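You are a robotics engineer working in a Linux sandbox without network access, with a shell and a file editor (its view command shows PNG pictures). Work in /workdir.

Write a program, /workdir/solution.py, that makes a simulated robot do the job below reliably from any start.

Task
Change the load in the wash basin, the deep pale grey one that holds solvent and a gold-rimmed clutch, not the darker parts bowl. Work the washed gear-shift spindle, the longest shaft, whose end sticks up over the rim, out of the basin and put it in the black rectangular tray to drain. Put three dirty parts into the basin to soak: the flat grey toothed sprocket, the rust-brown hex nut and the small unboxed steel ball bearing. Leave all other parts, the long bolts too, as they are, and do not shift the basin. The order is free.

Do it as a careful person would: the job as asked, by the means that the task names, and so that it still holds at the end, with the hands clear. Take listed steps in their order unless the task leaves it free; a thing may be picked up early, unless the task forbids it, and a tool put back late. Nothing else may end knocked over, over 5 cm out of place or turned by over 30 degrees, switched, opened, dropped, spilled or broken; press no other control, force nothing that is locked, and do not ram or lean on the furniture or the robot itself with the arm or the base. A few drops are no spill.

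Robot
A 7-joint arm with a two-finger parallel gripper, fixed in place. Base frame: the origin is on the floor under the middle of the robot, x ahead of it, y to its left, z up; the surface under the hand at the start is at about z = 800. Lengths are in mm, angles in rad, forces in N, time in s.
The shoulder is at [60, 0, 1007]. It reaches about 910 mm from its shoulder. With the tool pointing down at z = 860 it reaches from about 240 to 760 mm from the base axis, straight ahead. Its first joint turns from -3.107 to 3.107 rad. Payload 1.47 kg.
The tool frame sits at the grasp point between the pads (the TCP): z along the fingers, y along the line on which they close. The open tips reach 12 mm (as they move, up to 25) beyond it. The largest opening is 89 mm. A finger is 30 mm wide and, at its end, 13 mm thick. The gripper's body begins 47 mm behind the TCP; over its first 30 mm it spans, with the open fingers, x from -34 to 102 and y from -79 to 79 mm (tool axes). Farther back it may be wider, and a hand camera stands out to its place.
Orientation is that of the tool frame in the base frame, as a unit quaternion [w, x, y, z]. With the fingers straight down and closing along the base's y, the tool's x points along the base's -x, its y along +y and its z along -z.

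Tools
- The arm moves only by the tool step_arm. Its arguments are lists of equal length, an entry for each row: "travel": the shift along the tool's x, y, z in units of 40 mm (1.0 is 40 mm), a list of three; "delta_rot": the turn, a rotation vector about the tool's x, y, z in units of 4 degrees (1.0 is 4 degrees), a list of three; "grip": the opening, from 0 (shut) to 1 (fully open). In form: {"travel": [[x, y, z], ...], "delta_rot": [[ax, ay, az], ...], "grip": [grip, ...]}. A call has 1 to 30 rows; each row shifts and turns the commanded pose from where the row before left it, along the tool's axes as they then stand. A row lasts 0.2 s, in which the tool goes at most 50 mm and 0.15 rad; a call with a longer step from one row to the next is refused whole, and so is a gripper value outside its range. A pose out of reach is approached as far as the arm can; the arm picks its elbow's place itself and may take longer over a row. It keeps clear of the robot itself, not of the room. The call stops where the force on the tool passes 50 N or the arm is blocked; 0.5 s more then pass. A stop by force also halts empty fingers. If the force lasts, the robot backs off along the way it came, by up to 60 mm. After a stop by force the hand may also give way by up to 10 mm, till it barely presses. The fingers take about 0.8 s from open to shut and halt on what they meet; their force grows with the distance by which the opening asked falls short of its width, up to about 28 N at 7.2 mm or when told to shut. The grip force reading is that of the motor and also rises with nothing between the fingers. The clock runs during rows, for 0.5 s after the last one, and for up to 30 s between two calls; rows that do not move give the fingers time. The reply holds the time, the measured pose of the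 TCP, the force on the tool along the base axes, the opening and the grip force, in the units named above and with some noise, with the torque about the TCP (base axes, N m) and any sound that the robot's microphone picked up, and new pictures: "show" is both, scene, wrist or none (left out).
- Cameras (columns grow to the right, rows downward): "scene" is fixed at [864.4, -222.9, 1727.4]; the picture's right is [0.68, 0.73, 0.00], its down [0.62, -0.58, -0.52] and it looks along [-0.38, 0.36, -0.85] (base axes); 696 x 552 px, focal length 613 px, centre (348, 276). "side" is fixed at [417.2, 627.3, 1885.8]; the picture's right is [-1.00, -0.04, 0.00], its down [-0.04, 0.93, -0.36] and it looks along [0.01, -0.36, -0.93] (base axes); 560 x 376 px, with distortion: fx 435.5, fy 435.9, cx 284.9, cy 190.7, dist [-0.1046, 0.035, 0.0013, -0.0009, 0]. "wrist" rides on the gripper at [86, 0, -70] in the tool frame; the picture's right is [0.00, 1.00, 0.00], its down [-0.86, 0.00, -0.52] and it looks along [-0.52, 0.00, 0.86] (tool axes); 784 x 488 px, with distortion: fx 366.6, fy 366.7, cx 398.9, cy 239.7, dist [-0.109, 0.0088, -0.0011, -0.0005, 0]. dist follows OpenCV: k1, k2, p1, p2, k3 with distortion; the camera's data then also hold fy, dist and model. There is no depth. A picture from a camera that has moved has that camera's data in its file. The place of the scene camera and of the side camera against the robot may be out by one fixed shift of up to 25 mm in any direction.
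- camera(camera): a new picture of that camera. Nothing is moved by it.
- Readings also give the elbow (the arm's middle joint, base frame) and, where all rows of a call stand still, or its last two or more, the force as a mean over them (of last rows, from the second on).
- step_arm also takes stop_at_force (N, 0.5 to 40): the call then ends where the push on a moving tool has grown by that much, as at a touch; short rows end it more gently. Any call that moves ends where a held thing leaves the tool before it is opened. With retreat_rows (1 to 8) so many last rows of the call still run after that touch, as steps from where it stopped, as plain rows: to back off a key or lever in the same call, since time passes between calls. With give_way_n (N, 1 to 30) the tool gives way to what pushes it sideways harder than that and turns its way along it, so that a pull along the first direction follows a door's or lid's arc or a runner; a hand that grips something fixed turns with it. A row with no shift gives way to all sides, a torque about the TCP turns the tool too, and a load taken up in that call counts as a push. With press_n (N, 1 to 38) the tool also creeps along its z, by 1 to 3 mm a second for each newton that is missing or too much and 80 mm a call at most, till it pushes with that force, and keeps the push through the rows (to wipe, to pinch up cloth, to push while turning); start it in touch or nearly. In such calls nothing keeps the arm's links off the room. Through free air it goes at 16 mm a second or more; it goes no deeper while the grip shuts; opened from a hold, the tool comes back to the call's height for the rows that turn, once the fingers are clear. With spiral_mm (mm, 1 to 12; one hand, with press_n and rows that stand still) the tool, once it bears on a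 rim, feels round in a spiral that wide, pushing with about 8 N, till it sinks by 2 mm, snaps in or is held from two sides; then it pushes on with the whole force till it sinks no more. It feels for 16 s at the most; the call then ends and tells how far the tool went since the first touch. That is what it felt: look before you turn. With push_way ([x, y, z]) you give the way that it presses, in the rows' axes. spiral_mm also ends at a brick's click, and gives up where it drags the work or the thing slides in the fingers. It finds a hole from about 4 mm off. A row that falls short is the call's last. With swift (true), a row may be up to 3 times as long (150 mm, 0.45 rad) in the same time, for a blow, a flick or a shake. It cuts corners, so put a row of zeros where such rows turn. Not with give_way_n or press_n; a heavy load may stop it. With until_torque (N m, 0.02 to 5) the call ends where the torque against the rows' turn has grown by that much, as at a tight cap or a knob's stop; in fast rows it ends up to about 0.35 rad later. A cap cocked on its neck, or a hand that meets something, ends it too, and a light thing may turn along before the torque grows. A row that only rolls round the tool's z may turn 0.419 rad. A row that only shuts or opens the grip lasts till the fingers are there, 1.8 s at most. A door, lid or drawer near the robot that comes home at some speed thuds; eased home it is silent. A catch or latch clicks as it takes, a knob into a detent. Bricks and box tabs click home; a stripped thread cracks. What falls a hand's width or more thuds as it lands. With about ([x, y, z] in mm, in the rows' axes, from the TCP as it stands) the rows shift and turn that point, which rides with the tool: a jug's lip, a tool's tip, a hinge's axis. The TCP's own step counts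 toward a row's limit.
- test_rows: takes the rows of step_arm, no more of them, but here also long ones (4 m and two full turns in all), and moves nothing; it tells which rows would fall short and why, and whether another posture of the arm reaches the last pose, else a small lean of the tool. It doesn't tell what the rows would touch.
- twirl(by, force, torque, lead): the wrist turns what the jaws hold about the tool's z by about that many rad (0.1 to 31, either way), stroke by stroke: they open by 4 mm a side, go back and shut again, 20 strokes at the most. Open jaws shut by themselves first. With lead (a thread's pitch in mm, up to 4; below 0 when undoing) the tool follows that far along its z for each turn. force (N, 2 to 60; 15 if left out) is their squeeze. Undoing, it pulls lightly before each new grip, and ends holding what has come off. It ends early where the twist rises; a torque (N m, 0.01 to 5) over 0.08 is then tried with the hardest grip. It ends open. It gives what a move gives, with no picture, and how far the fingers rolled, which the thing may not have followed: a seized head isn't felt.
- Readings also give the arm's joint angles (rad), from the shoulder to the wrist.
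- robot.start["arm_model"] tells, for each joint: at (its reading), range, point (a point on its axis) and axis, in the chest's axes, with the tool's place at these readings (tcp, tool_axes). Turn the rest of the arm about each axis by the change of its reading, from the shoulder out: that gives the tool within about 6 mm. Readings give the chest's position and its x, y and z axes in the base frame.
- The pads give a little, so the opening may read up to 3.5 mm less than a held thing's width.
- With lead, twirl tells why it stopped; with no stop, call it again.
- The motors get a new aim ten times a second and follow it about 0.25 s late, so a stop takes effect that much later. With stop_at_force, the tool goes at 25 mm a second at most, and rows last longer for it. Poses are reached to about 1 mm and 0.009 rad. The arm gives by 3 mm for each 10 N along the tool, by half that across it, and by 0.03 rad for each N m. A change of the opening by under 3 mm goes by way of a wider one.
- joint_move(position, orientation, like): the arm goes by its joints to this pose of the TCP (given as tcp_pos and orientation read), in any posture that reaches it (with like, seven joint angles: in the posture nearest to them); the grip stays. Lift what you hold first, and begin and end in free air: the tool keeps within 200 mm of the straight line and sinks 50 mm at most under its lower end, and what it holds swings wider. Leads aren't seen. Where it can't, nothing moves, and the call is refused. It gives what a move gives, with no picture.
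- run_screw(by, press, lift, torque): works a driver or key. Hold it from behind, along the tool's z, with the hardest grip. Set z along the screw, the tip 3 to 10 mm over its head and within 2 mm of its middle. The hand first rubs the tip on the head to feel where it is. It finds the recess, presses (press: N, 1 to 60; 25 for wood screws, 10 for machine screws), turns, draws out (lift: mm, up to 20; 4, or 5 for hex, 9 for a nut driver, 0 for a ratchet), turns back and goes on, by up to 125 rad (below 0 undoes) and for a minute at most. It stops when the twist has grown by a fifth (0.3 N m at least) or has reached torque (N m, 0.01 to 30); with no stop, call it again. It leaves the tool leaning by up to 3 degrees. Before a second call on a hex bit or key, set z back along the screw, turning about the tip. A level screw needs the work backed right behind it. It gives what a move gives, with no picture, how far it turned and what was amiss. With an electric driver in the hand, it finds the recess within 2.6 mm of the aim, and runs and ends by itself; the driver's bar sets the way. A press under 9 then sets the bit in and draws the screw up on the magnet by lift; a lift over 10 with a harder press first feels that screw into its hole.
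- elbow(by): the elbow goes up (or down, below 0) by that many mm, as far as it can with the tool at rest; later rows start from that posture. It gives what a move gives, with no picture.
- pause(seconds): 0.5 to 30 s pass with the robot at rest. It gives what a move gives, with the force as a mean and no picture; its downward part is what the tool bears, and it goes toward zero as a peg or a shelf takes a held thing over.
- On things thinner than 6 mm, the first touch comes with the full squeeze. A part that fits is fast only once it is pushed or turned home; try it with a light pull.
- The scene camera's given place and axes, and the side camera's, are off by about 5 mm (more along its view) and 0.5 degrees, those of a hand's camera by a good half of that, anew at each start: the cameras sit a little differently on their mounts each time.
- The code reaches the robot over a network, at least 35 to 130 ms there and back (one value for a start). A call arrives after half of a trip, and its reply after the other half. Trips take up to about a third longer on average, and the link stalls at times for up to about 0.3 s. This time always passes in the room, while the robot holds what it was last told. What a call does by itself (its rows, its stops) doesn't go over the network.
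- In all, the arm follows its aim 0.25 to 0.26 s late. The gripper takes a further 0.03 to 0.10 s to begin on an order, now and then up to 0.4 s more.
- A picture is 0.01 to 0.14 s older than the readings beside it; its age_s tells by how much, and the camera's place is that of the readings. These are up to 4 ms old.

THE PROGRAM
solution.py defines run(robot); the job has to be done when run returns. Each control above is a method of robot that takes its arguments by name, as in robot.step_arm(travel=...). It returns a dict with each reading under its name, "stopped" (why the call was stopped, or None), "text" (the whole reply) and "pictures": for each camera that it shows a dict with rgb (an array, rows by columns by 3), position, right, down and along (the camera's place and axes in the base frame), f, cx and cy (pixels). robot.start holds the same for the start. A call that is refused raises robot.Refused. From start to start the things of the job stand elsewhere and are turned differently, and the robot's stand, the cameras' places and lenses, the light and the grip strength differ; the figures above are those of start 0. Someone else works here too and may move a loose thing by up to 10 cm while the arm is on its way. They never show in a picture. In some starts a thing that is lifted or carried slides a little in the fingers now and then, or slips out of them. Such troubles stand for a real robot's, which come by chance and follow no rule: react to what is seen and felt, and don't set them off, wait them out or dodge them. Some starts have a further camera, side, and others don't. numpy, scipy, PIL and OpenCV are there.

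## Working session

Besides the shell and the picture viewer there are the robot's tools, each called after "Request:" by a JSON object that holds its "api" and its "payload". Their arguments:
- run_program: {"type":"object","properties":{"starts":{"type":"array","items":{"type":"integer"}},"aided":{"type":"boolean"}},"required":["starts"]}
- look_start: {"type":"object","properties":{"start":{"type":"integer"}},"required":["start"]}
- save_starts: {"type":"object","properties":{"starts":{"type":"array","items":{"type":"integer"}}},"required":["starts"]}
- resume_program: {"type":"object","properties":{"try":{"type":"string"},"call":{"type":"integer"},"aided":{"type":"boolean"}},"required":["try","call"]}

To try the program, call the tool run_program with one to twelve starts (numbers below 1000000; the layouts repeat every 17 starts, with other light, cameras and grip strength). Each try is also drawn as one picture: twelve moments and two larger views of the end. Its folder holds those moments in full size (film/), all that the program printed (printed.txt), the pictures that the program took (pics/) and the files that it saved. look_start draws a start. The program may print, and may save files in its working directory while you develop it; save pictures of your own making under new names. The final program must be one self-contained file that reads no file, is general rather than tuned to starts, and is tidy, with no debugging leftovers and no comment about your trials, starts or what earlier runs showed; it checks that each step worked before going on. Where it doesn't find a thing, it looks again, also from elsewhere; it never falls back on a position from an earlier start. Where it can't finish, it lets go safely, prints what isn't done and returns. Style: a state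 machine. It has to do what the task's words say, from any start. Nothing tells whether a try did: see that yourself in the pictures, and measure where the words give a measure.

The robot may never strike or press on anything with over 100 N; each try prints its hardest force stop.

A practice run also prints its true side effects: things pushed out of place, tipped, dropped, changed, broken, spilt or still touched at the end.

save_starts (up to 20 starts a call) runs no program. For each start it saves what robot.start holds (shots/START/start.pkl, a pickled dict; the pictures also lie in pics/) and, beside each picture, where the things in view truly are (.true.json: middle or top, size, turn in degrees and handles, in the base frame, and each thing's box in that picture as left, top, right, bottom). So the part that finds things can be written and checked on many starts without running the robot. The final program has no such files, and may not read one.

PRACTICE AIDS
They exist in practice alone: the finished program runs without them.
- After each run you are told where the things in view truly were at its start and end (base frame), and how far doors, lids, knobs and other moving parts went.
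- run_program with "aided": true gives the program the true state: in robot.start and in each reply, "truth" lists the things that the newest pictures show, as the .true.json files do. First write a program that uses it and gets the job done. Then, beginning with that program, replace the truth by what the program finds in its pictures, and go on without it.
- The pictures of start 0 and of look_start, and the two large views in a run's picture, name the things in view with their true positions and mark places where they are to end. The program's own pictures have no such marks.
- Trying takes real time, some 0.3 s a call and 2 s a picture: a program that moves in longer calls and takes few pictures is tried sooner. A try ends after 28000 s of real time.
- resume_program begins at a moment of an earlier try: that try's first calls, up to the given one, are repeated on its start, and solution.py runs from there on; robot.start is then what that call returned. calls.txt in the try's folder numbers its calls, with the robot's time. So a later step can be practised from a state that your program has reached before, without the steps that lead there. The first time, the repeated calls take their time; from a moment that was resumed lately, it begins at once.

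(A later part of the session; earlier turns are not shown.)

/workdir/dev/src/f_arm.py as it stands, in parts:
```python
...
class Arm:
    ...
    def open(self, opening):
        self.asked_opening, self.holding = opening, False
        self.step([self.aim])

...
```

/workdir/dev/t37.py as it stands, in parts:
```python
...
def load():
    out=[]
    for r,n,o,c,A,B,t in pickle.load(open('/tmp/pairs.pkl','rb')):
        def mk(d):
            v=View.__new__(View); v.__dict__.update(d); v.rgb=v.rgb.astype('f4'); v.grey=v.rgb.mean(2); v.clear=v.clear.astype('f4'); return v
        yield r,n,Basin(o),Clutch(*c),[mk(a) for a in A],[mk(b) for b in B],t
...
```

```bash
cd /workdir; sed -n 1380,1984p solution.py
```

```text
    """The held thing has left the fingers."""


class Arm:
    """Moves, grips and looks, in the base frame. A pose is a place and a matrix of axes."""

    def __init__(self, robot):
        self.robot, self.reading = robot, robot.start
        self.aim = self.pose
        self.asked_opening = FULL_OPENING
        self.holding = False
        self.camera_offset = np.zeros(3)

    @property
    def pose(self):
        w, x, y, z = self.reading["orientation"]
        return np.array(self.reading["tcp_pos"], float), Rotation.from_quat([x, y, z, w]).as_matrix()

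    @property
    def opening(self):
        return self.reading["opening"]

    @property
    def joints(self):
        return self.reading["joint angles"]

    @property
    def stopped(self):
        return self.reading["stopped"] or ""

    def check_hold(self):
        if self.holding and (self.opening < 3 or "left the tool" in self.stopped):
            self.holding = False
            raise Slipped

    def step(self, poses, **options):
        """One call with a row for each pose. The aim follows the robot's commanded pose."""
        rows = list(zip([self.aim] + poses, poses))
        self.reading = self.robot.step_arm(
            travel=[((goal - place) @ axes / 40).tolist() for (place, axes), (goal, _) in rows],
            delta_rot=[(turn_between(axes, goal) / 4).tolist() for (_, axes), (_, goal) in rows],
            grip=[self.asked_opening / FULL_OPENING] * len(rows), **options)
        if self.stopped or "out of reach" in self.reading["text"]:
            way = [pose for start, goal in rows for pose in between(start, goal, 12)]
            nearest = min(way, key=lambda pose: np.linalg.norm(pose[0] - self.pose[0]))
            self.aim = nearest if "as was asked" in self.stopped else self.pose
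        else:
            self.aim = poses[-1]
        self.check_hold()

    def follow(self, poses, pace=35.0, guard=None):
        """Goes through poses by pace mm a row. With a guard (N), tells whether a touch ended the move."""
        way = []
        for start, goal in zip([self.aim] + poses, poses):
            length, turn = np.linalg.norm(goal[0] - start[0]), np.linalg.norm(turn_between(start[1], goal[1]))
            way += between(start, goal, int(max(length / pace, turn / min(7, pace / 3))) + 1)
        for first in range(0, len(way), 30):
            self.step(way[first:first + 30], **({"stop_at_force": guard} if guard else {}))
            if guard and "force" in self.stopped:
                return True
            if self.stopped or "out of reach" in self.reading["text"]:
                raise Hindered
        return False

    def shift(self, by, pace=35.0, guard=None):
        place, axes = self.aim
        return self.follow([(place + by, axes)], pace, guard)

    def wipe(self, by, force):
        """Slides the finger tips along while they press with a force (N)."""
        place, axes = self.aim
        self.step(between(self.aim, (place + by, axes), int(np.linalg.norm(by) / 3) + 1), press_n=force)
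        self.aim = self.pose

    def roll_back(self):
        """Turns the last joint to the middle of its range."""
        place, axes = self.aim
        self.follow([(place, axes @ turned([0, 0, -np.degrees(self.joints[6])]))])

    def settle(self, pose, rolls=None):
        """Takes up a pose in free air exactly, in a posture like the present one or with the given rolling joints."""
        x, y, z, w = Rotation.from_matrix(pose[1]).as_quat().tolist()
        like = list(self.joints)
        if rolls is not None:
            like[::2] = np.radians(rolls).tolist()
        try:
            self.reading = self.robot.joint_move(position=pose[0].tolist(), orientation=[w, x, y, z], like=like)
        except self.robot.Refused:
            return
        self.aim = self.pose if self.stopped else pose
        self.check_hold()

    def open(self, opening):
        self.asked_opening, self.holding = opening, False
        self.step([self.aim])

    def grip(self, narrowest, widest):
        """Shuts the fingers no further than needed to find a thing of such a width; tells whether they hold one."""
        for opening in (max(narrowest - 4, 0.0), 0.0):
            self.open(opening)
            if not narrowest < self.opening < widest:
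                return False
        self.holding = True
        return True

    def shot(self):
        return self.robot.camera(camera="wrist")["pictures"]["wrist"], *self.pose

    def look(self):
        return wrist_view(*self.shot(), self.opening, self.camera_offset)


# ---------------------------------------------------------------- the job

SPINDLE = "spindle"
ATTEMPTS = 12
NOTHING = np.zeros((0, 3))
BASIN_EYES = np.array([(-45, 85, 300), (-60, -10, 310), (-10, -90, 300)])
SPINDLE_EYES = np.array([(-50, 120, 300), (-130, 0, 290), (-50, -120, 300), (60, 0, 310)])
TRAY_EYES = np.array([(-60, 70, 360), (60, 0, 360), (-60, -70, 360)])
PART_EYES = np.array([(70, 50, 230), (70, -50, 230)])
FALLEN_PART_EYES = np.array([(-10, -140, 220), (-70, 0, 230), (-10, 140, 220), (150, 0, 220)])


class State(Enum):
    SURVEY = auto()
    FIND_TRAY = auto()
    FIND_BASIN = auto()
    CHOOSE = auto()
    FIND_SPINDLE = auto()
    GRASP_SPINDLE = auto()
    DRAG_SPINDLE = auto()
    LIFT_SPINDLE = auto()
    LAY_SPINDLE = auto()
    CHECK_SPINDLE = auto()
    SEARCH_SPINDLE = auto()
    FIND_PART = auto()
    FIND_FALLEN_PART = auto()
    GRASP_PART = auto()
    DRAG_PART = auto()
    CARRY_PART = auto()
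    RELEASE_PART = auto()
    CHECK_PART = auto()
    SEARCH_PART = auto()
    RECOVER = auto()
    GIVE_UP = auto()
    FINISH = auto()
    END = auto()


class Job:
    """The state machine. Each state is the method of its name, which returns the next state."""

    def __init__(self, robot):
        self.arm = Arm(robot)
        self.bench = Bench(np.add(robot.start["chest position"], robot.start["arm_model"]["point"][1]))
        self.waiting, self.done, self.soaking = [SPINDLE, *PARTS], [], {}
        self.visits, self.surveys = Counter(), 0
        self.overviews, self.before_grasp, self.leads, self.spots = [], [], [], []
        self.basins = self.trays = self.basin_views = self.tray_views = self.part_views = None
        self.near = self.spindle = self.centre = self.axis = self.things = None
        self.failed_grips, self.confirmed = [], False
        self.grasp = self.load = self.way_in = self.way_on = self.berth = None

    def run(self):
        state = State.SURVEY
        while state is not State.END:
            self.visits[state] += 1
            if self.visits[state] > ATTEMPTS:
                state = State.GIVE_UP
            try:
                state = getattr(self, state.name.lower())()
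            except Slipped:
                state = self.after_slip()
            except (Hindered, self.arm.robot.Refused):
                state = State.END if state is State.FINISH else State.RECOVER
        for item in (SPINDLE, *PARTS):
            if item not in self.done:
                print("Not done: the spindle was not seen to end in the tray." if item is SPINDLE
                      else f"Not done: the {item.name} was not seen to end in the basin.")

    @property
    def item(self):
        return self.waiting[0]

    def next_item(self, done):
        item = self.waiting.pop(0)
        if done:
            self.done.append(item)
        self.visits.clear()
        self.failed_grips, self.before_grasp, self.leads, self.spots, self.near = [], [], [], [], None

    # ------------------------------------------------------------ shared moves

    def go(self, pose, load=NOTHING, pace=35.0, guard=None):
        """Up, across and down to a pose; with a guard (N), a touch on the way down is a hindrance."""
        arm = self.arm
        up, *across = self.bench.crossing(arm.aim, pose, np.vstack([hand_shape(arm.opening), load]))
        if abs(arm.joints[2]) > 0.6:
            arm.follow([up], pace)
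            self.settle_upright(up)
        arm.follow([up, *across] + ([] if guard else [pose]), pace)
        if guard and arm.follow([pose], 5, guard):
            raise Hindered

    def settle_upright(self, pose):
        self.arm.settle(pose, [self.bench.outward(pose[0]), 0, 0, -self.bench.twist(*pose)])

    def go_to_look(self, pose):
        self.arm.asked_opening = FULL_OPENING
        self.go(pose)
        self.settle_upright(pose)

    def look_from(self, pose):
        self.go_to_look(pose)
        return self.arm.look()

    def look_round(self, target, eyes, state, side=0.0):
        """Poses round a target, turned to a side, each with its view; they move on with each visit to a state."""
        side += (0, 25, -25)[(self.visits[state] - 1) % 3]
        poses = [self.bench.vantage(target, *eye) for eye in eyes @ turned(side * UP).T]
        return [(pose, self.look_from(pose)) for pose in poses]

    def look_again(self, seen):
        return [(pose, self.look_from(pose)) for pose, _ in seen]

    def changes_near(self, place, seen):
        """Those of some earlier views that are nearest to a place, taken anew and showing only what has changed."""
        nearest = sorted(seen, key=lambda pair: level_distance(pair[1].eye, place))
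        return [self.look_from(pose).where_changed(earlier) for pose, earlier in nearest[:5]]

    def measure_tray(self):
        """Fits the tray to new views, since it rocks with its load; tells whether it is still there."""
        self.tray_views = self.look_again(self.tray_views)
        tray, score = self.bench.tray.refit(views_of(self.tray_views))
        if score > 0.3:
            self.bench.tray = tray
        return score > 0.3

    def hover(self, pose, opening):
        """Brings the fingers in line with a grasp, and gives the view from there."""
        place, axes = pose
        self.way_in = [(place - STAND_OFF * axes[:, 2], axes), pose]
        self.arm.asked_opening = opening
        self.go(self.way_in[0], guard=5)
        self.arm.settle(self.way_in[0])
        return self.arm.look()

    def back_off(self, opening):
        """Lets go, and draws the fingers back and up."""
        self.arm.open(opening)
        with contextlib.suppress(Hindered):
            self.arm.shift(20 * UP - 40 * self.arm.aim[1][:, 2], 10)

    def drag(self, seats, shift, force):
        """Sets the shut finger tips down on one of some seats on a thing, and slides it along under them."""
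        stroke = self.bench.drag_stroke(seats, shift, self.things)
        if stroke is None:
            return
        arm, ((place, axes), shift) = self.arm, stroke
        self.hover((place, axes), 0.0)
        if not arm.follow([(place - 10 * axes[:, 2], axes)], 5, guard=3):
            if arm.follow([(place + 10 * axes[:, 2], axes)], 1.5, guard=2.5):
                arm.wipe(shift, force)
        arm.shift(-60 * axes[:, 2], 15)

    def put_back(self):
        """Sets what is held down where it was picked up."""
        arm = self.arm
        if level_distance(arm.aim[0], self.way_in[-1][0]) > 60:
            self.go(self.way_in[0], self.load, 20)
        arm.follow([pose for pose in self.way_in[:-1] if pose[0][2] < arm.aim[0][2]] + self.way_in[-1:], 4, guard=4)
        self.back_off(min(arm.opening + 12, FULL_OPENING))

    # ------------------------------------------------------------ getting to know the bench

    def survey(self):
        """Looks over the whole bench, from other places each time."""
        bench, turn = self.bench, (0, 14, -14)[self.surveys % 3]
        self.surveys += 1
        foot = bench.shoulder * [1, 1, 0] + BENCH * UP
        poses = [bench.vantage(foot + radius * heading(compass + turn), ahead, 0, above)
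                 for radius, ahead, above, compasses in ((380, 20, 430, (-40, 0, 40)), (750, -65, 480, (28, 0, -28)))
                 for compass in compasses]
        if not self.overviews:
            self.arm.roll_back()
        shots = []
        for pose in poses:
            self.go_to_look(pose)
            shots.append(self.arm.shot())
        self.arm.camera_offset = camera_offset(shots)
        views = [wrist_view(*shot, FULL_OPENING, self.arm.camera_offset) for shot in shots]
        self.overviews = list(zip(poses, views))
        self.basins, self.trays = basin_candidates(views)[:3], tray_candidates(views)
        return State.FIND_TRAY

    def find_tray(self):
        for guess in self.trays:
            self.tray_views = self.look_round(guess.origin, TRAY_EYES, State.FIND_TRAY)
            tray, score = guess.refit(views_of(self.tray_views), 4)
            if score > 0.3:
                self.bench.tray = tray
                return State.FIND_BASIN
        return State.SURVEY

    def find_basin(self):
        for guess in self.basins:
            self.basin_views = self.look_round(guess.origin, BASIN_EYES, State.FIND_BASIN)
            basin, score = guess.refit(views_of(self.basin_views))
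            clutch = find_clutch(views_of(self.basin_views), basin) if score > 0.2 else None
            if clutch:
                self.bench.basin, self.bench.clutch, self.basins = basin, clutch, [basin]
                return State.CHOOSE
        return State.SURVEY

    def choose(self):
        """Takes up the first thing that is still to do."""
        bench = self.bench
        if not self.waiting:
            return State.FINISH
        if bench.clutch is None:
            return State.SURVEY
        if self.item is SPINDLE:
            self.leads.append(bench.basin.origin)
            return State.FIND_SPINDLE
        self.leads = bench.in_reach(part_leads(self.item, views_of(self.overviews + self.tray_views), bench.basin))
        return State.FIND_PART

    # ------------------------------------------------------------ the spindle

    def lay_there_before(self, spindle):
        """Whether the survey showed a shaft at that place outside the basin, which makes it some other thing."""
        return (not self.bench.basin.encloses(spindle.point(Spindle.LENGTH / 2))
                and any(spindle.likeness(view, 1.6) > 0.17 for view in views_of(self.overviews)))

    def find_spindle(self):
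        """Looks closely at each place where the spindle may lie; away from its first place it must show clearly."""
        bench = self.bench
        while self.leads:
            lead = self.leads.pop(0) * [1, 1, 0] + BENCH * UP
            if self.spindle is None and self.visits[State.FIND_SPINDLE] == 1:
                views = views_of(self.basin_views)
            elif bench.basin.encloses(lead):
                views = views_of(self.look_round(lead + 70 * UP, SPINDLE_EYES, State.FIND_SPINDLE))
                bench.clutch = find_clutch(views, bench.basin) or bench.clutch
            else:
                side = bench.open_side(lead + 10 * UP, SPINDLE_EYES)
                views = views_of(self.look_round(lead, SPINDLE_EYES, State.FIND_SPINDLE, side))
            spindle = find_spindle([view.without(*bench.tray.walls()) for view in views], lead, 130, bench.support,
                                   0.34 if self.near is None else 0.4)
            if spindle is None or self.lay_there_before(spindle):
                continue
            if bench.tray.holds(spindle.bones()):
                self.next_item(done=True)
                return State.FIND_BASIN
            self.spindle, self.leads = spindle, [spindle.point(Spindle.LENGTH / 2)]
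            self.things = bench.things_round(self.leads[0], 170, views, lambda places: spindle.gap(places) - 3)
            return State.GRASP_SPINDLE
        return State.SEARCH_SPINDLE

    def grasp_spindle(self):
        arm, bench, spindle = self.arm, self.bench, self.spindle
        place, axes, room = bench.spindle_grasp(spindle, 30, self.things)
        if room < 1:
            return State.DRAG_SPINDLE
        held = Spindle((spindle.origin - place) @ axes, axes.T @ spindle.axes)
        self.load = held.bones()
        self.way_on, _ = bench.way_up(place, axes, 17, self.load, Spindle.RADIUS + 1)
        chart = bench.chart(bench.tray.origin, 200)
        self.berth = bench.tray_berth(held, 34, Clutter(chart, tray_clutter(chart, views_of(self.tray_views))))
        if spindle.likeness(self.hover((place, axes), 30), 3.0) < 0.05:
            return State.FIND_SPINDLE
        if arm.follow(self.way_in[1:], 4, guard=4):
            arm.shift(-1.5 * axes[:, 2], 2)
        if np.linalg.norm(arm.pose[0] - place) < 6 and arm.grip(9, 21):
            self.way_in = self.way_on[::-1] + [arm.aim]
            return State.LIFT_SPINDLE
        arm.open(30)
        arm.follow(self.way_in[:1], 10)
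        return State.FIND_SPINDLE

    def drag_spindle(self):
        """Draws a spindle that lies on the bench, too near a wall for the fingers, into the open."""
        bench, spindle = self.bench, self.spindle
        way = bench.open_way(spindle.bones(), 50, self.things)
        seats = np.array([spindle.point(along) + aside * way + Spindle.RADIUS * UP
                          for along in (120, 100, 205, 80, 60, 40) for aside in (0, 8)])
        if seats[:, 2].max() < BENCH + 50 and not bench.basin.encloses(seats).any():
            self.drag(seats, 50 * way, 8)
        return State.FIND_SPINDLE

    def lift_spindle(self):
        """Works the spindle out between the clutch and the wall, giving way to what it meets."""
        arm, way = self.arm, self.way_on
        for _ in range(4):
            if not arm.follow(way, 4, guard=6):
                return State.LAY_SPINDLE
            height = arm.aim[0][2]
            aside = 3 * unit(np.multiply(arm.reading["wrist_force"], [1, 1, 0]))
            arm.shift(aside - 2 * UP, 2)
            way = [(place + aside, axes) for place, axes in way if place[2] > height] or way[-1:]
        self.put_back()
        return State.FIND_SPINDLE

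    def lay_spindle(self):
        arm, (place, axes) = self.arm, self.berth
        sagging = self.load @ turned([0, -25 * np.sign(self.load[0, 0]), 0]).T
        arm.follow(self.bench.crossing(arm.aim, self.berth, np.vstack([self.load, sagging])), 20)
        arm.settle(arm.aim)
        if not self.bench.tray.shown_by(arm.look()):
            self.put_back()
            return State.SURVEY
        if not arm.follow([(place + 12 * UP, axes)], 5, guard=6):
            arm.follow([(place - 25 * UP, axes)], 2.5, guard=2)
        self.near, self.leads = place, [place]
        self.back_off(34)
        return State.CHECK_SPINDLE

    def check_spindle(self):
        tray = self.bench.tray
        changes = [self.look_from(pose).where_changed(earlier) for pose, earlier in self.tray_views]
        spindle = find_spindle(changes, tray.origin, 220, self.bench.support, 0.34)
        if spindle is None:
            return State.FIND_SPINDLE
        if not tray.holds(spindle.bones()):
            self.leads = [spindle.point(Spindle.LENGTH / 2)]
            return State.FIND_SPINDLE
        self.next_item(done=True)
        return State.FIND_BASIN

    def search_spindle(self):
        """Looks for the spindle in the basin, and wherever the bench has changed."""
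        basin = self.bench.basin
        near = basin.origin if self.near is None else self.near
        leads = spindle_leads(self.changes_near(near, self.overviews), basin, near)
        self.leads = [basin.origin, *self.bench.in_reach(leads)]
        return State.FIND_SPINDLE

    # ------------------------------------------------------------ the dirty parts

    def look_at_part(self, lead, eyes, state):
        """Views round a place, from its open side; and the surface there."""
        bench = self.bench
        foot = lead * [1, 1, 0] + bench.support(lead) * UP
        top = foot + self.item.thickness * UP
        self.part_views = self.look_round(top, eyes, state, bench.open_side(top, eyes))
        return views_of(self.part_views), foot

    def note_part(self, centre, axis):
        """Notes how the part lies and what lies round it, and tells how to get hold of it."""
        if self.near is None or np.linalg.norm(centre - self.near) > 15:
            self.failed_grips = []
        self.centre, self.axis, self.near, self.leads = centre, axis, centre, [centre]
        self.things = self.bench.things_round(centre, 75, views_of(self.part_views),
                                              lambda places: level_distance(places, centre) - self.item.width / 2)
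        return State.GRASP_PART if len(self.failed_grips) < 2 else State.DRAG_PART

    def find_part(self):
        """Looks closely at each place where the part may lie flat."""
        part, bench = self.item, self.bench
        while self.leads:
            lead = self.leads.pop(0)
            if (self.near is None or bench.support(lead) > BENCH) and not self.measure_tray():
                return State.SURVEY
            views, foot = self.look_at_part(lead, PART_EYES, State.FIND_PART)
            score, top = locate_part(part, views, foot + part.thickness * UP, 35 if self.near is None else 110)
            centre = top - part.thickness / 2 * UP
            moved = np.inf if self.near is None else np.linalg.norm(centre - self.near)
            if score > (part.plausible if moved < 250 else part.convincing) and not bench.basin.encloses(centre):
                self.confirmed = moved < 3
                state = self.note_part(centre, UP)
                return state if level_distance(centre, foot) < 35 else State.FIND_PART
        return State.FIND_FALLEN_PART if self.spots and part.rim else State.SEARCH_PART

    def find_fallen_part(self):
        """Looks from four sides at each spot where the part may stand on edge or lean on something."""
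        while self.spots:
            views, foot = self.look_at_part(self.spots.pop(0), FALLEN_PART_EYES, State.FIND_FALLEN_PART)
            score, centre, axis = fallen_part(self.item, views, foot, 22)
            if score > 0.21 and not self.bench.basin.encloses(centre):
                self.spots, self.confirmed = [centre], True
                return self.note_part(centre, axis)
        return State.SEARCH_PART

    def grasp_part(self):
        arm, bench, part, centre = self.arm, self.bench, self.item, self.centre
        grasp = self.grasp = bench.part_grasp(part, centre, self.axis, self.things, self.failed_grips)
        if grasp is None:
            return State.DRAG_PART
        place, axes, top = grasp.place, grasp.axes, centre + part.summit(self.axis)
        self.before_grasp = self.part_views + self.tray_views + self.basin_views
        give = (tip_reach(grasp.opening) - tip_reach(grasp.width)) * axes[:, 2]
        self.load = (centre + part.shape(self.axis) - place - give) @ axes
        floor = Chart(bench.basin.origin + 10 * UP, 100, 1.0)
        taken = basin_floor(floor, views_of(self.basin_views), self.soaking)
        self.way_on = bench.soaking_path(part, self.load, grasp.width + RELEASE_PLAY, floor, taken)
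        score, seen = sightings(part, self.hover((place, axes), grasp.opening), top, 25, 0.5)[0]
        if not self.confirmed and (score < 0.6 * part.plausible or np.linalg.norm(seen - top) > 4):
            return State.FIND_PART
        self.failed_grips.append(axes[:, 1])
        if not arm.follow([(place - 7 * axes[:, 2], axes)], 5, guard=3):
            arm.follow([(place + grasp.feel_beyond * axes[:, 2], axes)], 1.5, guard=2.5)
        if arm.pose[0][2] - place[2] < grasp.may_stop_short:
            arm.shift(give, 5)
            if arm.grip(grasp.narrowest, grasp.width + 3):
                self.way_in[-1], self.failed_grips = arm.aim, []
                return State.CARRY_PART
            arm.open(grasp.opening)
        arm.follow(self.way_in[:1], 15)
        return State.FIND_PART

    def drag_part(self):
        """Draws a part that the fingers cannot get round into the open."""
        bench, part = self.bench, self.item
        way = bench.open_way(self.centre[None], 35 + part.width / 2, self.things)
        seats = self.centre + part.summit(self.axis) + np.linspace(0, part.width / 2 + 8, 7)[:, None] * way
        self.drag(seats, 35 * way, 4)
        self.failed_grips = []
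        return State.FIND_PART

    def carry_part(self):
        arm, bench = self.arm, self.bench
        arm.follow(bench.way_off(np.vstack([hand_shape(arm.opening), self.load]), *arm.aim), 25)
        self.go(self.way_on[0], self.load, 25)
        arm.settle(self.way_on[0])
        if bench.basin.shown_by(arm.look()):
            return State.RELEASE_PART
        self.put_back()
        return State.SURVEY

    def release_part(self):
        arm, way = self.arm, self.way_on
        if arm.follow(way[1:], 5, guard=3):
            arm.shift(3 * UP, 3)
        self.near, self.leads = arm.aim[0], []
        arm.open(self.grasp.width + RELEASE_PLAY)
        arm.follow([pose for pose in way[:0:-1] if pose[0][2] > self.near[2] + 2] + way[:1], 10)
        return State.CHECK_PART

    def check_part(self):
        """Whether something of the part's size is new on the basin's floor; right under the hand, a glimpse will do."""
        basin, earlier = self.bench.basin, self.basin_views
        self.basin_views = self.look_again(earlier)
        place, change = newcomer(self.item, basin, views_of(self.basin_views), views_of(earlier))
        if change > (0.07 if level_distance(place, self.near) < 35 else 0.12):
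            if basin.encloses(place) and place[2] < BENCH + 45:
                self.soaking[self.item] = place
                self.next_item(done=True)
                return State.CHOOSE
            self.leads.insert(0, place)
        return State.FIND_PART

    def search_part(self):
        """Looks for the part where things have changed since the grasp, or since the survey; else surveys anew."""
        bench, turn = self.bench, self.visits[State.SEARCH_PART] % 3
        if self.near is None or turn == 0:
            return State.SURVEY
        changes = self.changes_near(self.near, self.before_grasp if turn == 1 and self.before_grasp else self.overviews)
        self.leads = bench.in_reach(part_leads(self.item, changes, bench.basin))
        self.spots = bench.in_reach(changed_spots(self.item, changes, bench.basin, self.near))
        return State.FIND_PART

    # ------------------------------------------------------------ setbacks and the end

    def after_slip(self):
        self.near = self.arm.pose[0]
        if self.item is SPINDLE:
            basin = self.bench.basin
            self.leads = [basin.origin if basin.radius_of(self.near) < Basin.RIM else self.near]
            return State.FIND_SPINDLE
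        self.leads, self.spots = [self.near + np.clip(self.centre - self.near, -40, 40)], []
        del self.visits[State.SEARCH_PART]
        return State.CHECK_PART if self.bench.basin.radius_of(self.near) < 200 else State.FIND_PART

    def recover(self):
        """Gets the hand free and empty after a hindered move."""
        if self.arm.holding:
            self.put_back()
        else:
            with contextlib.suppress(Hindered):
                self.arm.shift(-20 * self.arm.aim[1][:, 2], 5, guard=10)
        return State.FIND_PART if self.leads and self.item is not SPINDLE else State.CHOOSE

    def give_up(self):
        """Sets down whatever is held and goes on to the next thing."""
        if self.bench.clutch is None:
            return State.FINISH
        self.next_item(done=False)
        if self.arm.holding:
            with contextlib.suppress(Hindered, Slipped):
                self.arm.shift((BENCH - self.arm.aim[0][2]) * UP, 4, guard=3)
            self.back_off(min(self.arm.opening + 12, FULL_OPENING))
        return State.FIND_BASIN if self.waiting else State.FINISH

    def finish(self):
        self.go_to_look(self.bench.vantage(self.bench.shoulder * [1, 1, 0] + [400, 0, BENCH], 0, 0, 430))
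        return State.END


def views_of(seen):
    return [view for _, view in seen]


def run(robot):
    Job(robot).run()
```

```bash
cd /workdir; head -5 runs/030_start202/calls.txt; for d in runs/030_start2*; do echo "== $d: $(wc -l < $d/calls.txt)"; grep -i -n "left the\|thud\|block\|refus\|reach\|sound" $d/calls.txt | cut -c1-260; done; ls runs/030_start202 runs/030_start202/film
```

```text
1 4.5 s step_arm
2 9.9 s step_arm
3 11.8 s joint_move
4 11.9 s camera
5 14.5 s step_arm
== runs/030_start200: 192
== runs/030_start201: 192
== runs/030_start202: 232
== runs/030_start203: 219
== runs/030_start204: 192
== runs/030_start205: 192
== runs/030_start206: 193
== runs/030_start207: 239
== runs/030_start208: 193
== runs/030_start209: 192
== runs/030_start210: 192
== runs/030_start211: 192
runs/030_start202:
calls.txt
film
film.png
pics
printed.txt
solution.py

runs/030_start202/film:
00_0s.png
01_23s.png
02_53s.png
03_65s.png
04_111s.png
05_133s.png
06_190s.png
07_234s.png
08_296s.png
09_346s.png
10_420s.png
11_498s.png
```

View /workdir/runs/030_start207/film.png

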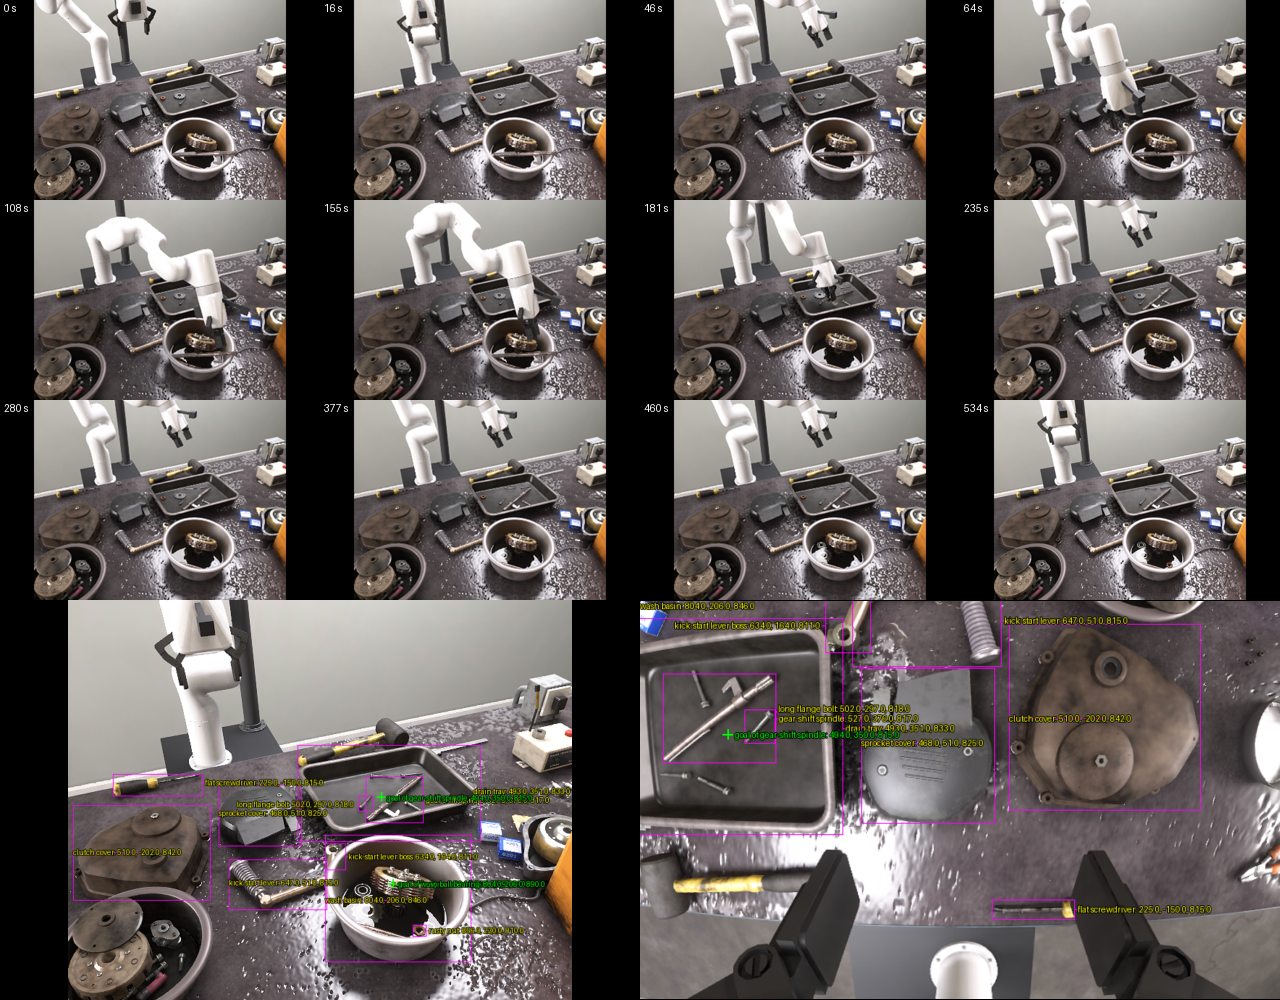

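```bash
cd /workdir; ls runs/030_start207/pics | head -8; cat runs/030_start207/pics/$(ls runs/030_start207/pics | grep json | sed -n 5p); cat > dev/seq.py <<'E'
import sys,glob,json
for r in sys.argv[1:]:
    print('==',r)
    out=[]
    for f in sorted(glob.glob(f'/workdir/runs/{r}/pics/*wrist.json')):
        j=json.load(open(f)); p=j.get('position') or j.get('pos')
        out.append(f"{f.split('/')[-1][:3]}:{p[0]:.0f},{p[1]:.0f},{p[2]:.0f}")
    print(' '.join(out))
E
python3 dev/seq.py 030_start204 030_start202 030_start203 030_start207
```

```text
000_scene.json
000_scene.png
000_side.json
000_side.png
000_wrist.json
000_wrist.png
008_wrist.json
008_wrist.png
{"position": [460.2, 0.7, 1228.8], "right": [-0.0034, -1.0, 0.0011], "down": [-0.982, 0.0036, 0.189], "along": [-0.1891, -0.0005, -0.982], "f": 366.6, "cx": 398.9, "cy": 239.7, "fy": 366.7, "dist": [-0.109, 0.0088, -0.0011, -0.0005, 0], "model": "radial", "age_s": 0.04}== 030_start204
000:304,11,1203 005:367,-256,1229 009:460,1,1228 013:367,259,1228 017:666,323,1278 020:746,1,1279 024:665,-321,1279 028:402,371,1163 031:540,394,1163 035:491,264,1163 039:737,277,1098 042:748,181,1108 046:817,118,1098 051:834,291,1048 061:408,477,1060 070:402,372,1163 073:540,394,1164 077:490,264,1163 081:737,277,1099 084:749,182,1109 087:818,119,1098 091:402,372,1164 094:540,393,1163 097:491,264,1164 101:475,389,1041 104:536,310,1041 109:524,302,968 119:797,221,1026 126:738,278,1098 129:749,182,1109 132:817,118,1098 136:402,372,1164 139:540,394,1163 142:490,264,1163 145:292,177,1037 149:337,89,1037 154:328,140,961 164:888,211,1040 170:738,277,1098 173:749,182,1109 176:818,119,1098 180:402,373,1163 183:539,394,1163 186:491,264,1163 189:475,295,1052 192:524,209,1052 197:454,318,972 206:807,202,1027 213:737,278,1099 216:748,182,1108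 219:818,119,1099
== 030_start202
000:272,396,1172 005:366,-257,1228 009:459,0,1229 012:366,258,1229 016:664,322,1279 020:744,1,1279 023:664,-321,1279 027:404,372,1164 030:542,392,1164 034:493,263,1164 038:738,276,1099 041:749,181,1109 045:818,116,1099 050:829,298,1047 060:404,473,1055 069:404,372,1164 072:542,392,1163 075:493,263,1164 079:737,277,1099 082:748,182,1109 085:818,117,1099 089:404,372,1164 092:542,392,1164 095:493,263,1163 099:476,388,1042 102:538,310,1042 107:524,302,969 117:797,217,1007 124:738,277,1099 127:749,181,1109 130:818,118,1098 134:405,372,1164 137:542,393,1163 140:493,263,1164 143:284,198,1038 147:336,113,1038 152:320,167,963 162:802,209,1015 168:737,277,1099 171:748,182,1109 174:818,117,1099 178:405,371,1164 181:542,393,1164 184:493,263,1164 187:481,299,1053 190:531,213,1053 195:470,316,972 204:405,371,1164 207:542,392,1164 211:493,263,1164 214:443,309,1054 217:525,251,1054 221:405,372,1164 224:542,392,1164 227:492,263,1164 230:566,299,1054 233:573,200,1054 238:572,249,979 247:896,190,1034 254:737,276,1099 257:748,182,1109 260:818,118,1099
== 030_start203
000:368,90,1243 008:366,-259,1228 011:460,-2,1229 015:366,256,1228 019:665,321,1279 022:745,-1,1279 026:665,-323,1279 030:405,367,1163 033:543,387,1164 037:494,258,1164 041:736,271,1098 044:748,176,1109 048:817,112,1099 053:830,298,1047 063:404,471,1054 072:405,367,1164 075:543,387,1164 078:494,257,1164 082:739,274,1099 085:749,179,1109 088:818,114,1098 092:406,367,1163 095:542,387,1163 098:493,258,1163 102:476,386,1042 105:537,307,1043 110:526,300,970 120:405,367,1164 123:543,387,1164 126:494,257,1164 130:439,388,1042 133:528,342,1042 138:524,285,969 148:808,210,1008 154:738,274,1099 157:749,179,1108 161:818,114,1099 165:405,366,1164 168:542,387,1164 171:493,258,1164 174:285,144,1037 177:322,52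,1037 182:325,114,959 192:895,176,1044 198:739,274,1099 201:749,179,1109 205:818,115,1099 208:405,367,1164 212:542,388,1163 215:493,258,1164 218:481,297,1055 221:531,210,1054 226:408,314,972 235:818,71,1012 242:738,274,1099 245:749,178,1108 248:818,114,1099
== 030_start207
000:365,103,1228 008:367,-256,1228 012:460,1,1229 015:366,259,1229 019:665,323,1278 023:746,2,1279 026:665,-320,1278 030:405,372,1164 033:543,394,1164 037:494,264,1163 041:740,276,1099 044:750,181,1109 048:820,116,1099 053:830,298,1046 062:689,266,1169 066:706,123,1158 069:844,83,1169 073:840,244,1179 078:834,297,1043 086:534,236,1074 095:406,372,1164 098:543,393,1164 101:494,263,1163 105:738,277,1099 108:749,182,1109 111:818,118,1100 115:406,372,1164 118:543,393,1164 121:494,264,1163 124:477,388,1042 128:538,310,1042 133:526,302,969 143:406,372,1164 146:543,393,1164 149:494,264,1163 152:440,391,1042 155:528,345,1042 160:526,310,970 170:808,221,1020 176:739,277,1098 179:750,182,1109 182:819,118,1099 186:406,372,1164 189:543,393,1163 192:493,264,1164 195:274,126,1037 198:306,32,1037 203:328,61,947 212:808,210,1013 219:739,277,1099 222:749,181,1109 225:818,118,1100 229:406,372,1163 232:543,394,1163 235:494,263,1163 238:476,295,1053 241:526,208,1054 246:464,319,973 255:898,145,1036 262:738,277,1099 265:749,182,1109 268:818,118,1099
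```

```bash
cd /workdir; cat > dev/mont.py <<'E'
import sys,cv2,numpy as np
rows=[]
for a in sys.argv[1:]:
    r,ids=a.split(':')
    ims=[]
    for i in ids.split(','):
        im=cv2.resize(cv2.imread(f'/workdir/runs/{r}/pics/{int(i):03d}_wrist.png'),(520,324),interpolation=cv2.INTER_AREA)
        cv2.putText(im,f'{r[-3:]} #{i}',(4,18),0,0.6,(0,255,255),2); ims.append(im)
    rows.append(np.hstack(ims))
cv2.imwrite('/workdir/dev/a.png',np.vstack(rows))
E
python3 dev/mont.py 030_start202:184,211,227 030_start203:98,126,138 030_start207:53,66,78 030_start207:121,149,160; sed -n 48,62p runs/030_start207/calls.txt | tr '\n' ';'; echo; sed -n 163,175p runs/030_start202/calls.txt | tr '\n' ';'; echo; sed -n 92,104p runs/030_start203/calls.txt | tr '\n' ';'
```

```text
48 111.1 s step_arm;49 111.9 s joint_move;50 111.9 s camera;51 114.5 s step_arm;52 115.7 s joint_move;53 115.8 s camera;54 117.8 s step_arm;55 118.6 s joint_move;56 118.6 s camera;57 121.2 s step_arm;58 122.0 s joint_move;59 122.0 s camera;60 155.0 s step_arm;61 155.7 s step_arm;62 156.5 s joint_move;
163 359.4 s step_arm;164 360.3 s joint_move;165 360.4 s camera;166 376.4 s step_arm;167 378.0 s step_arm;168 378.8 s joint_move;169 378.9 s camera;170 382.2 s step_arm;171 384.6 s step_arm;172 385.5 s step_arm;173 386.7 s step_arm;174 387.9 s step_arm;175 389.6 s step_arm;
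92 212.2 s step_arm;93 214.0 s step_arm;94 214.8 s step_arm;95 215.9 s step_arm;96 216.7 s step_arm;97 219.3 s step_arm;98 221.8 s step_arm;99 222.7 s joint_move;100 222.9 s camera;101 224.7 s step_arm;102 225.5 s joint_move;103 225.6 s camera;104 227.4 s step_arm;
```

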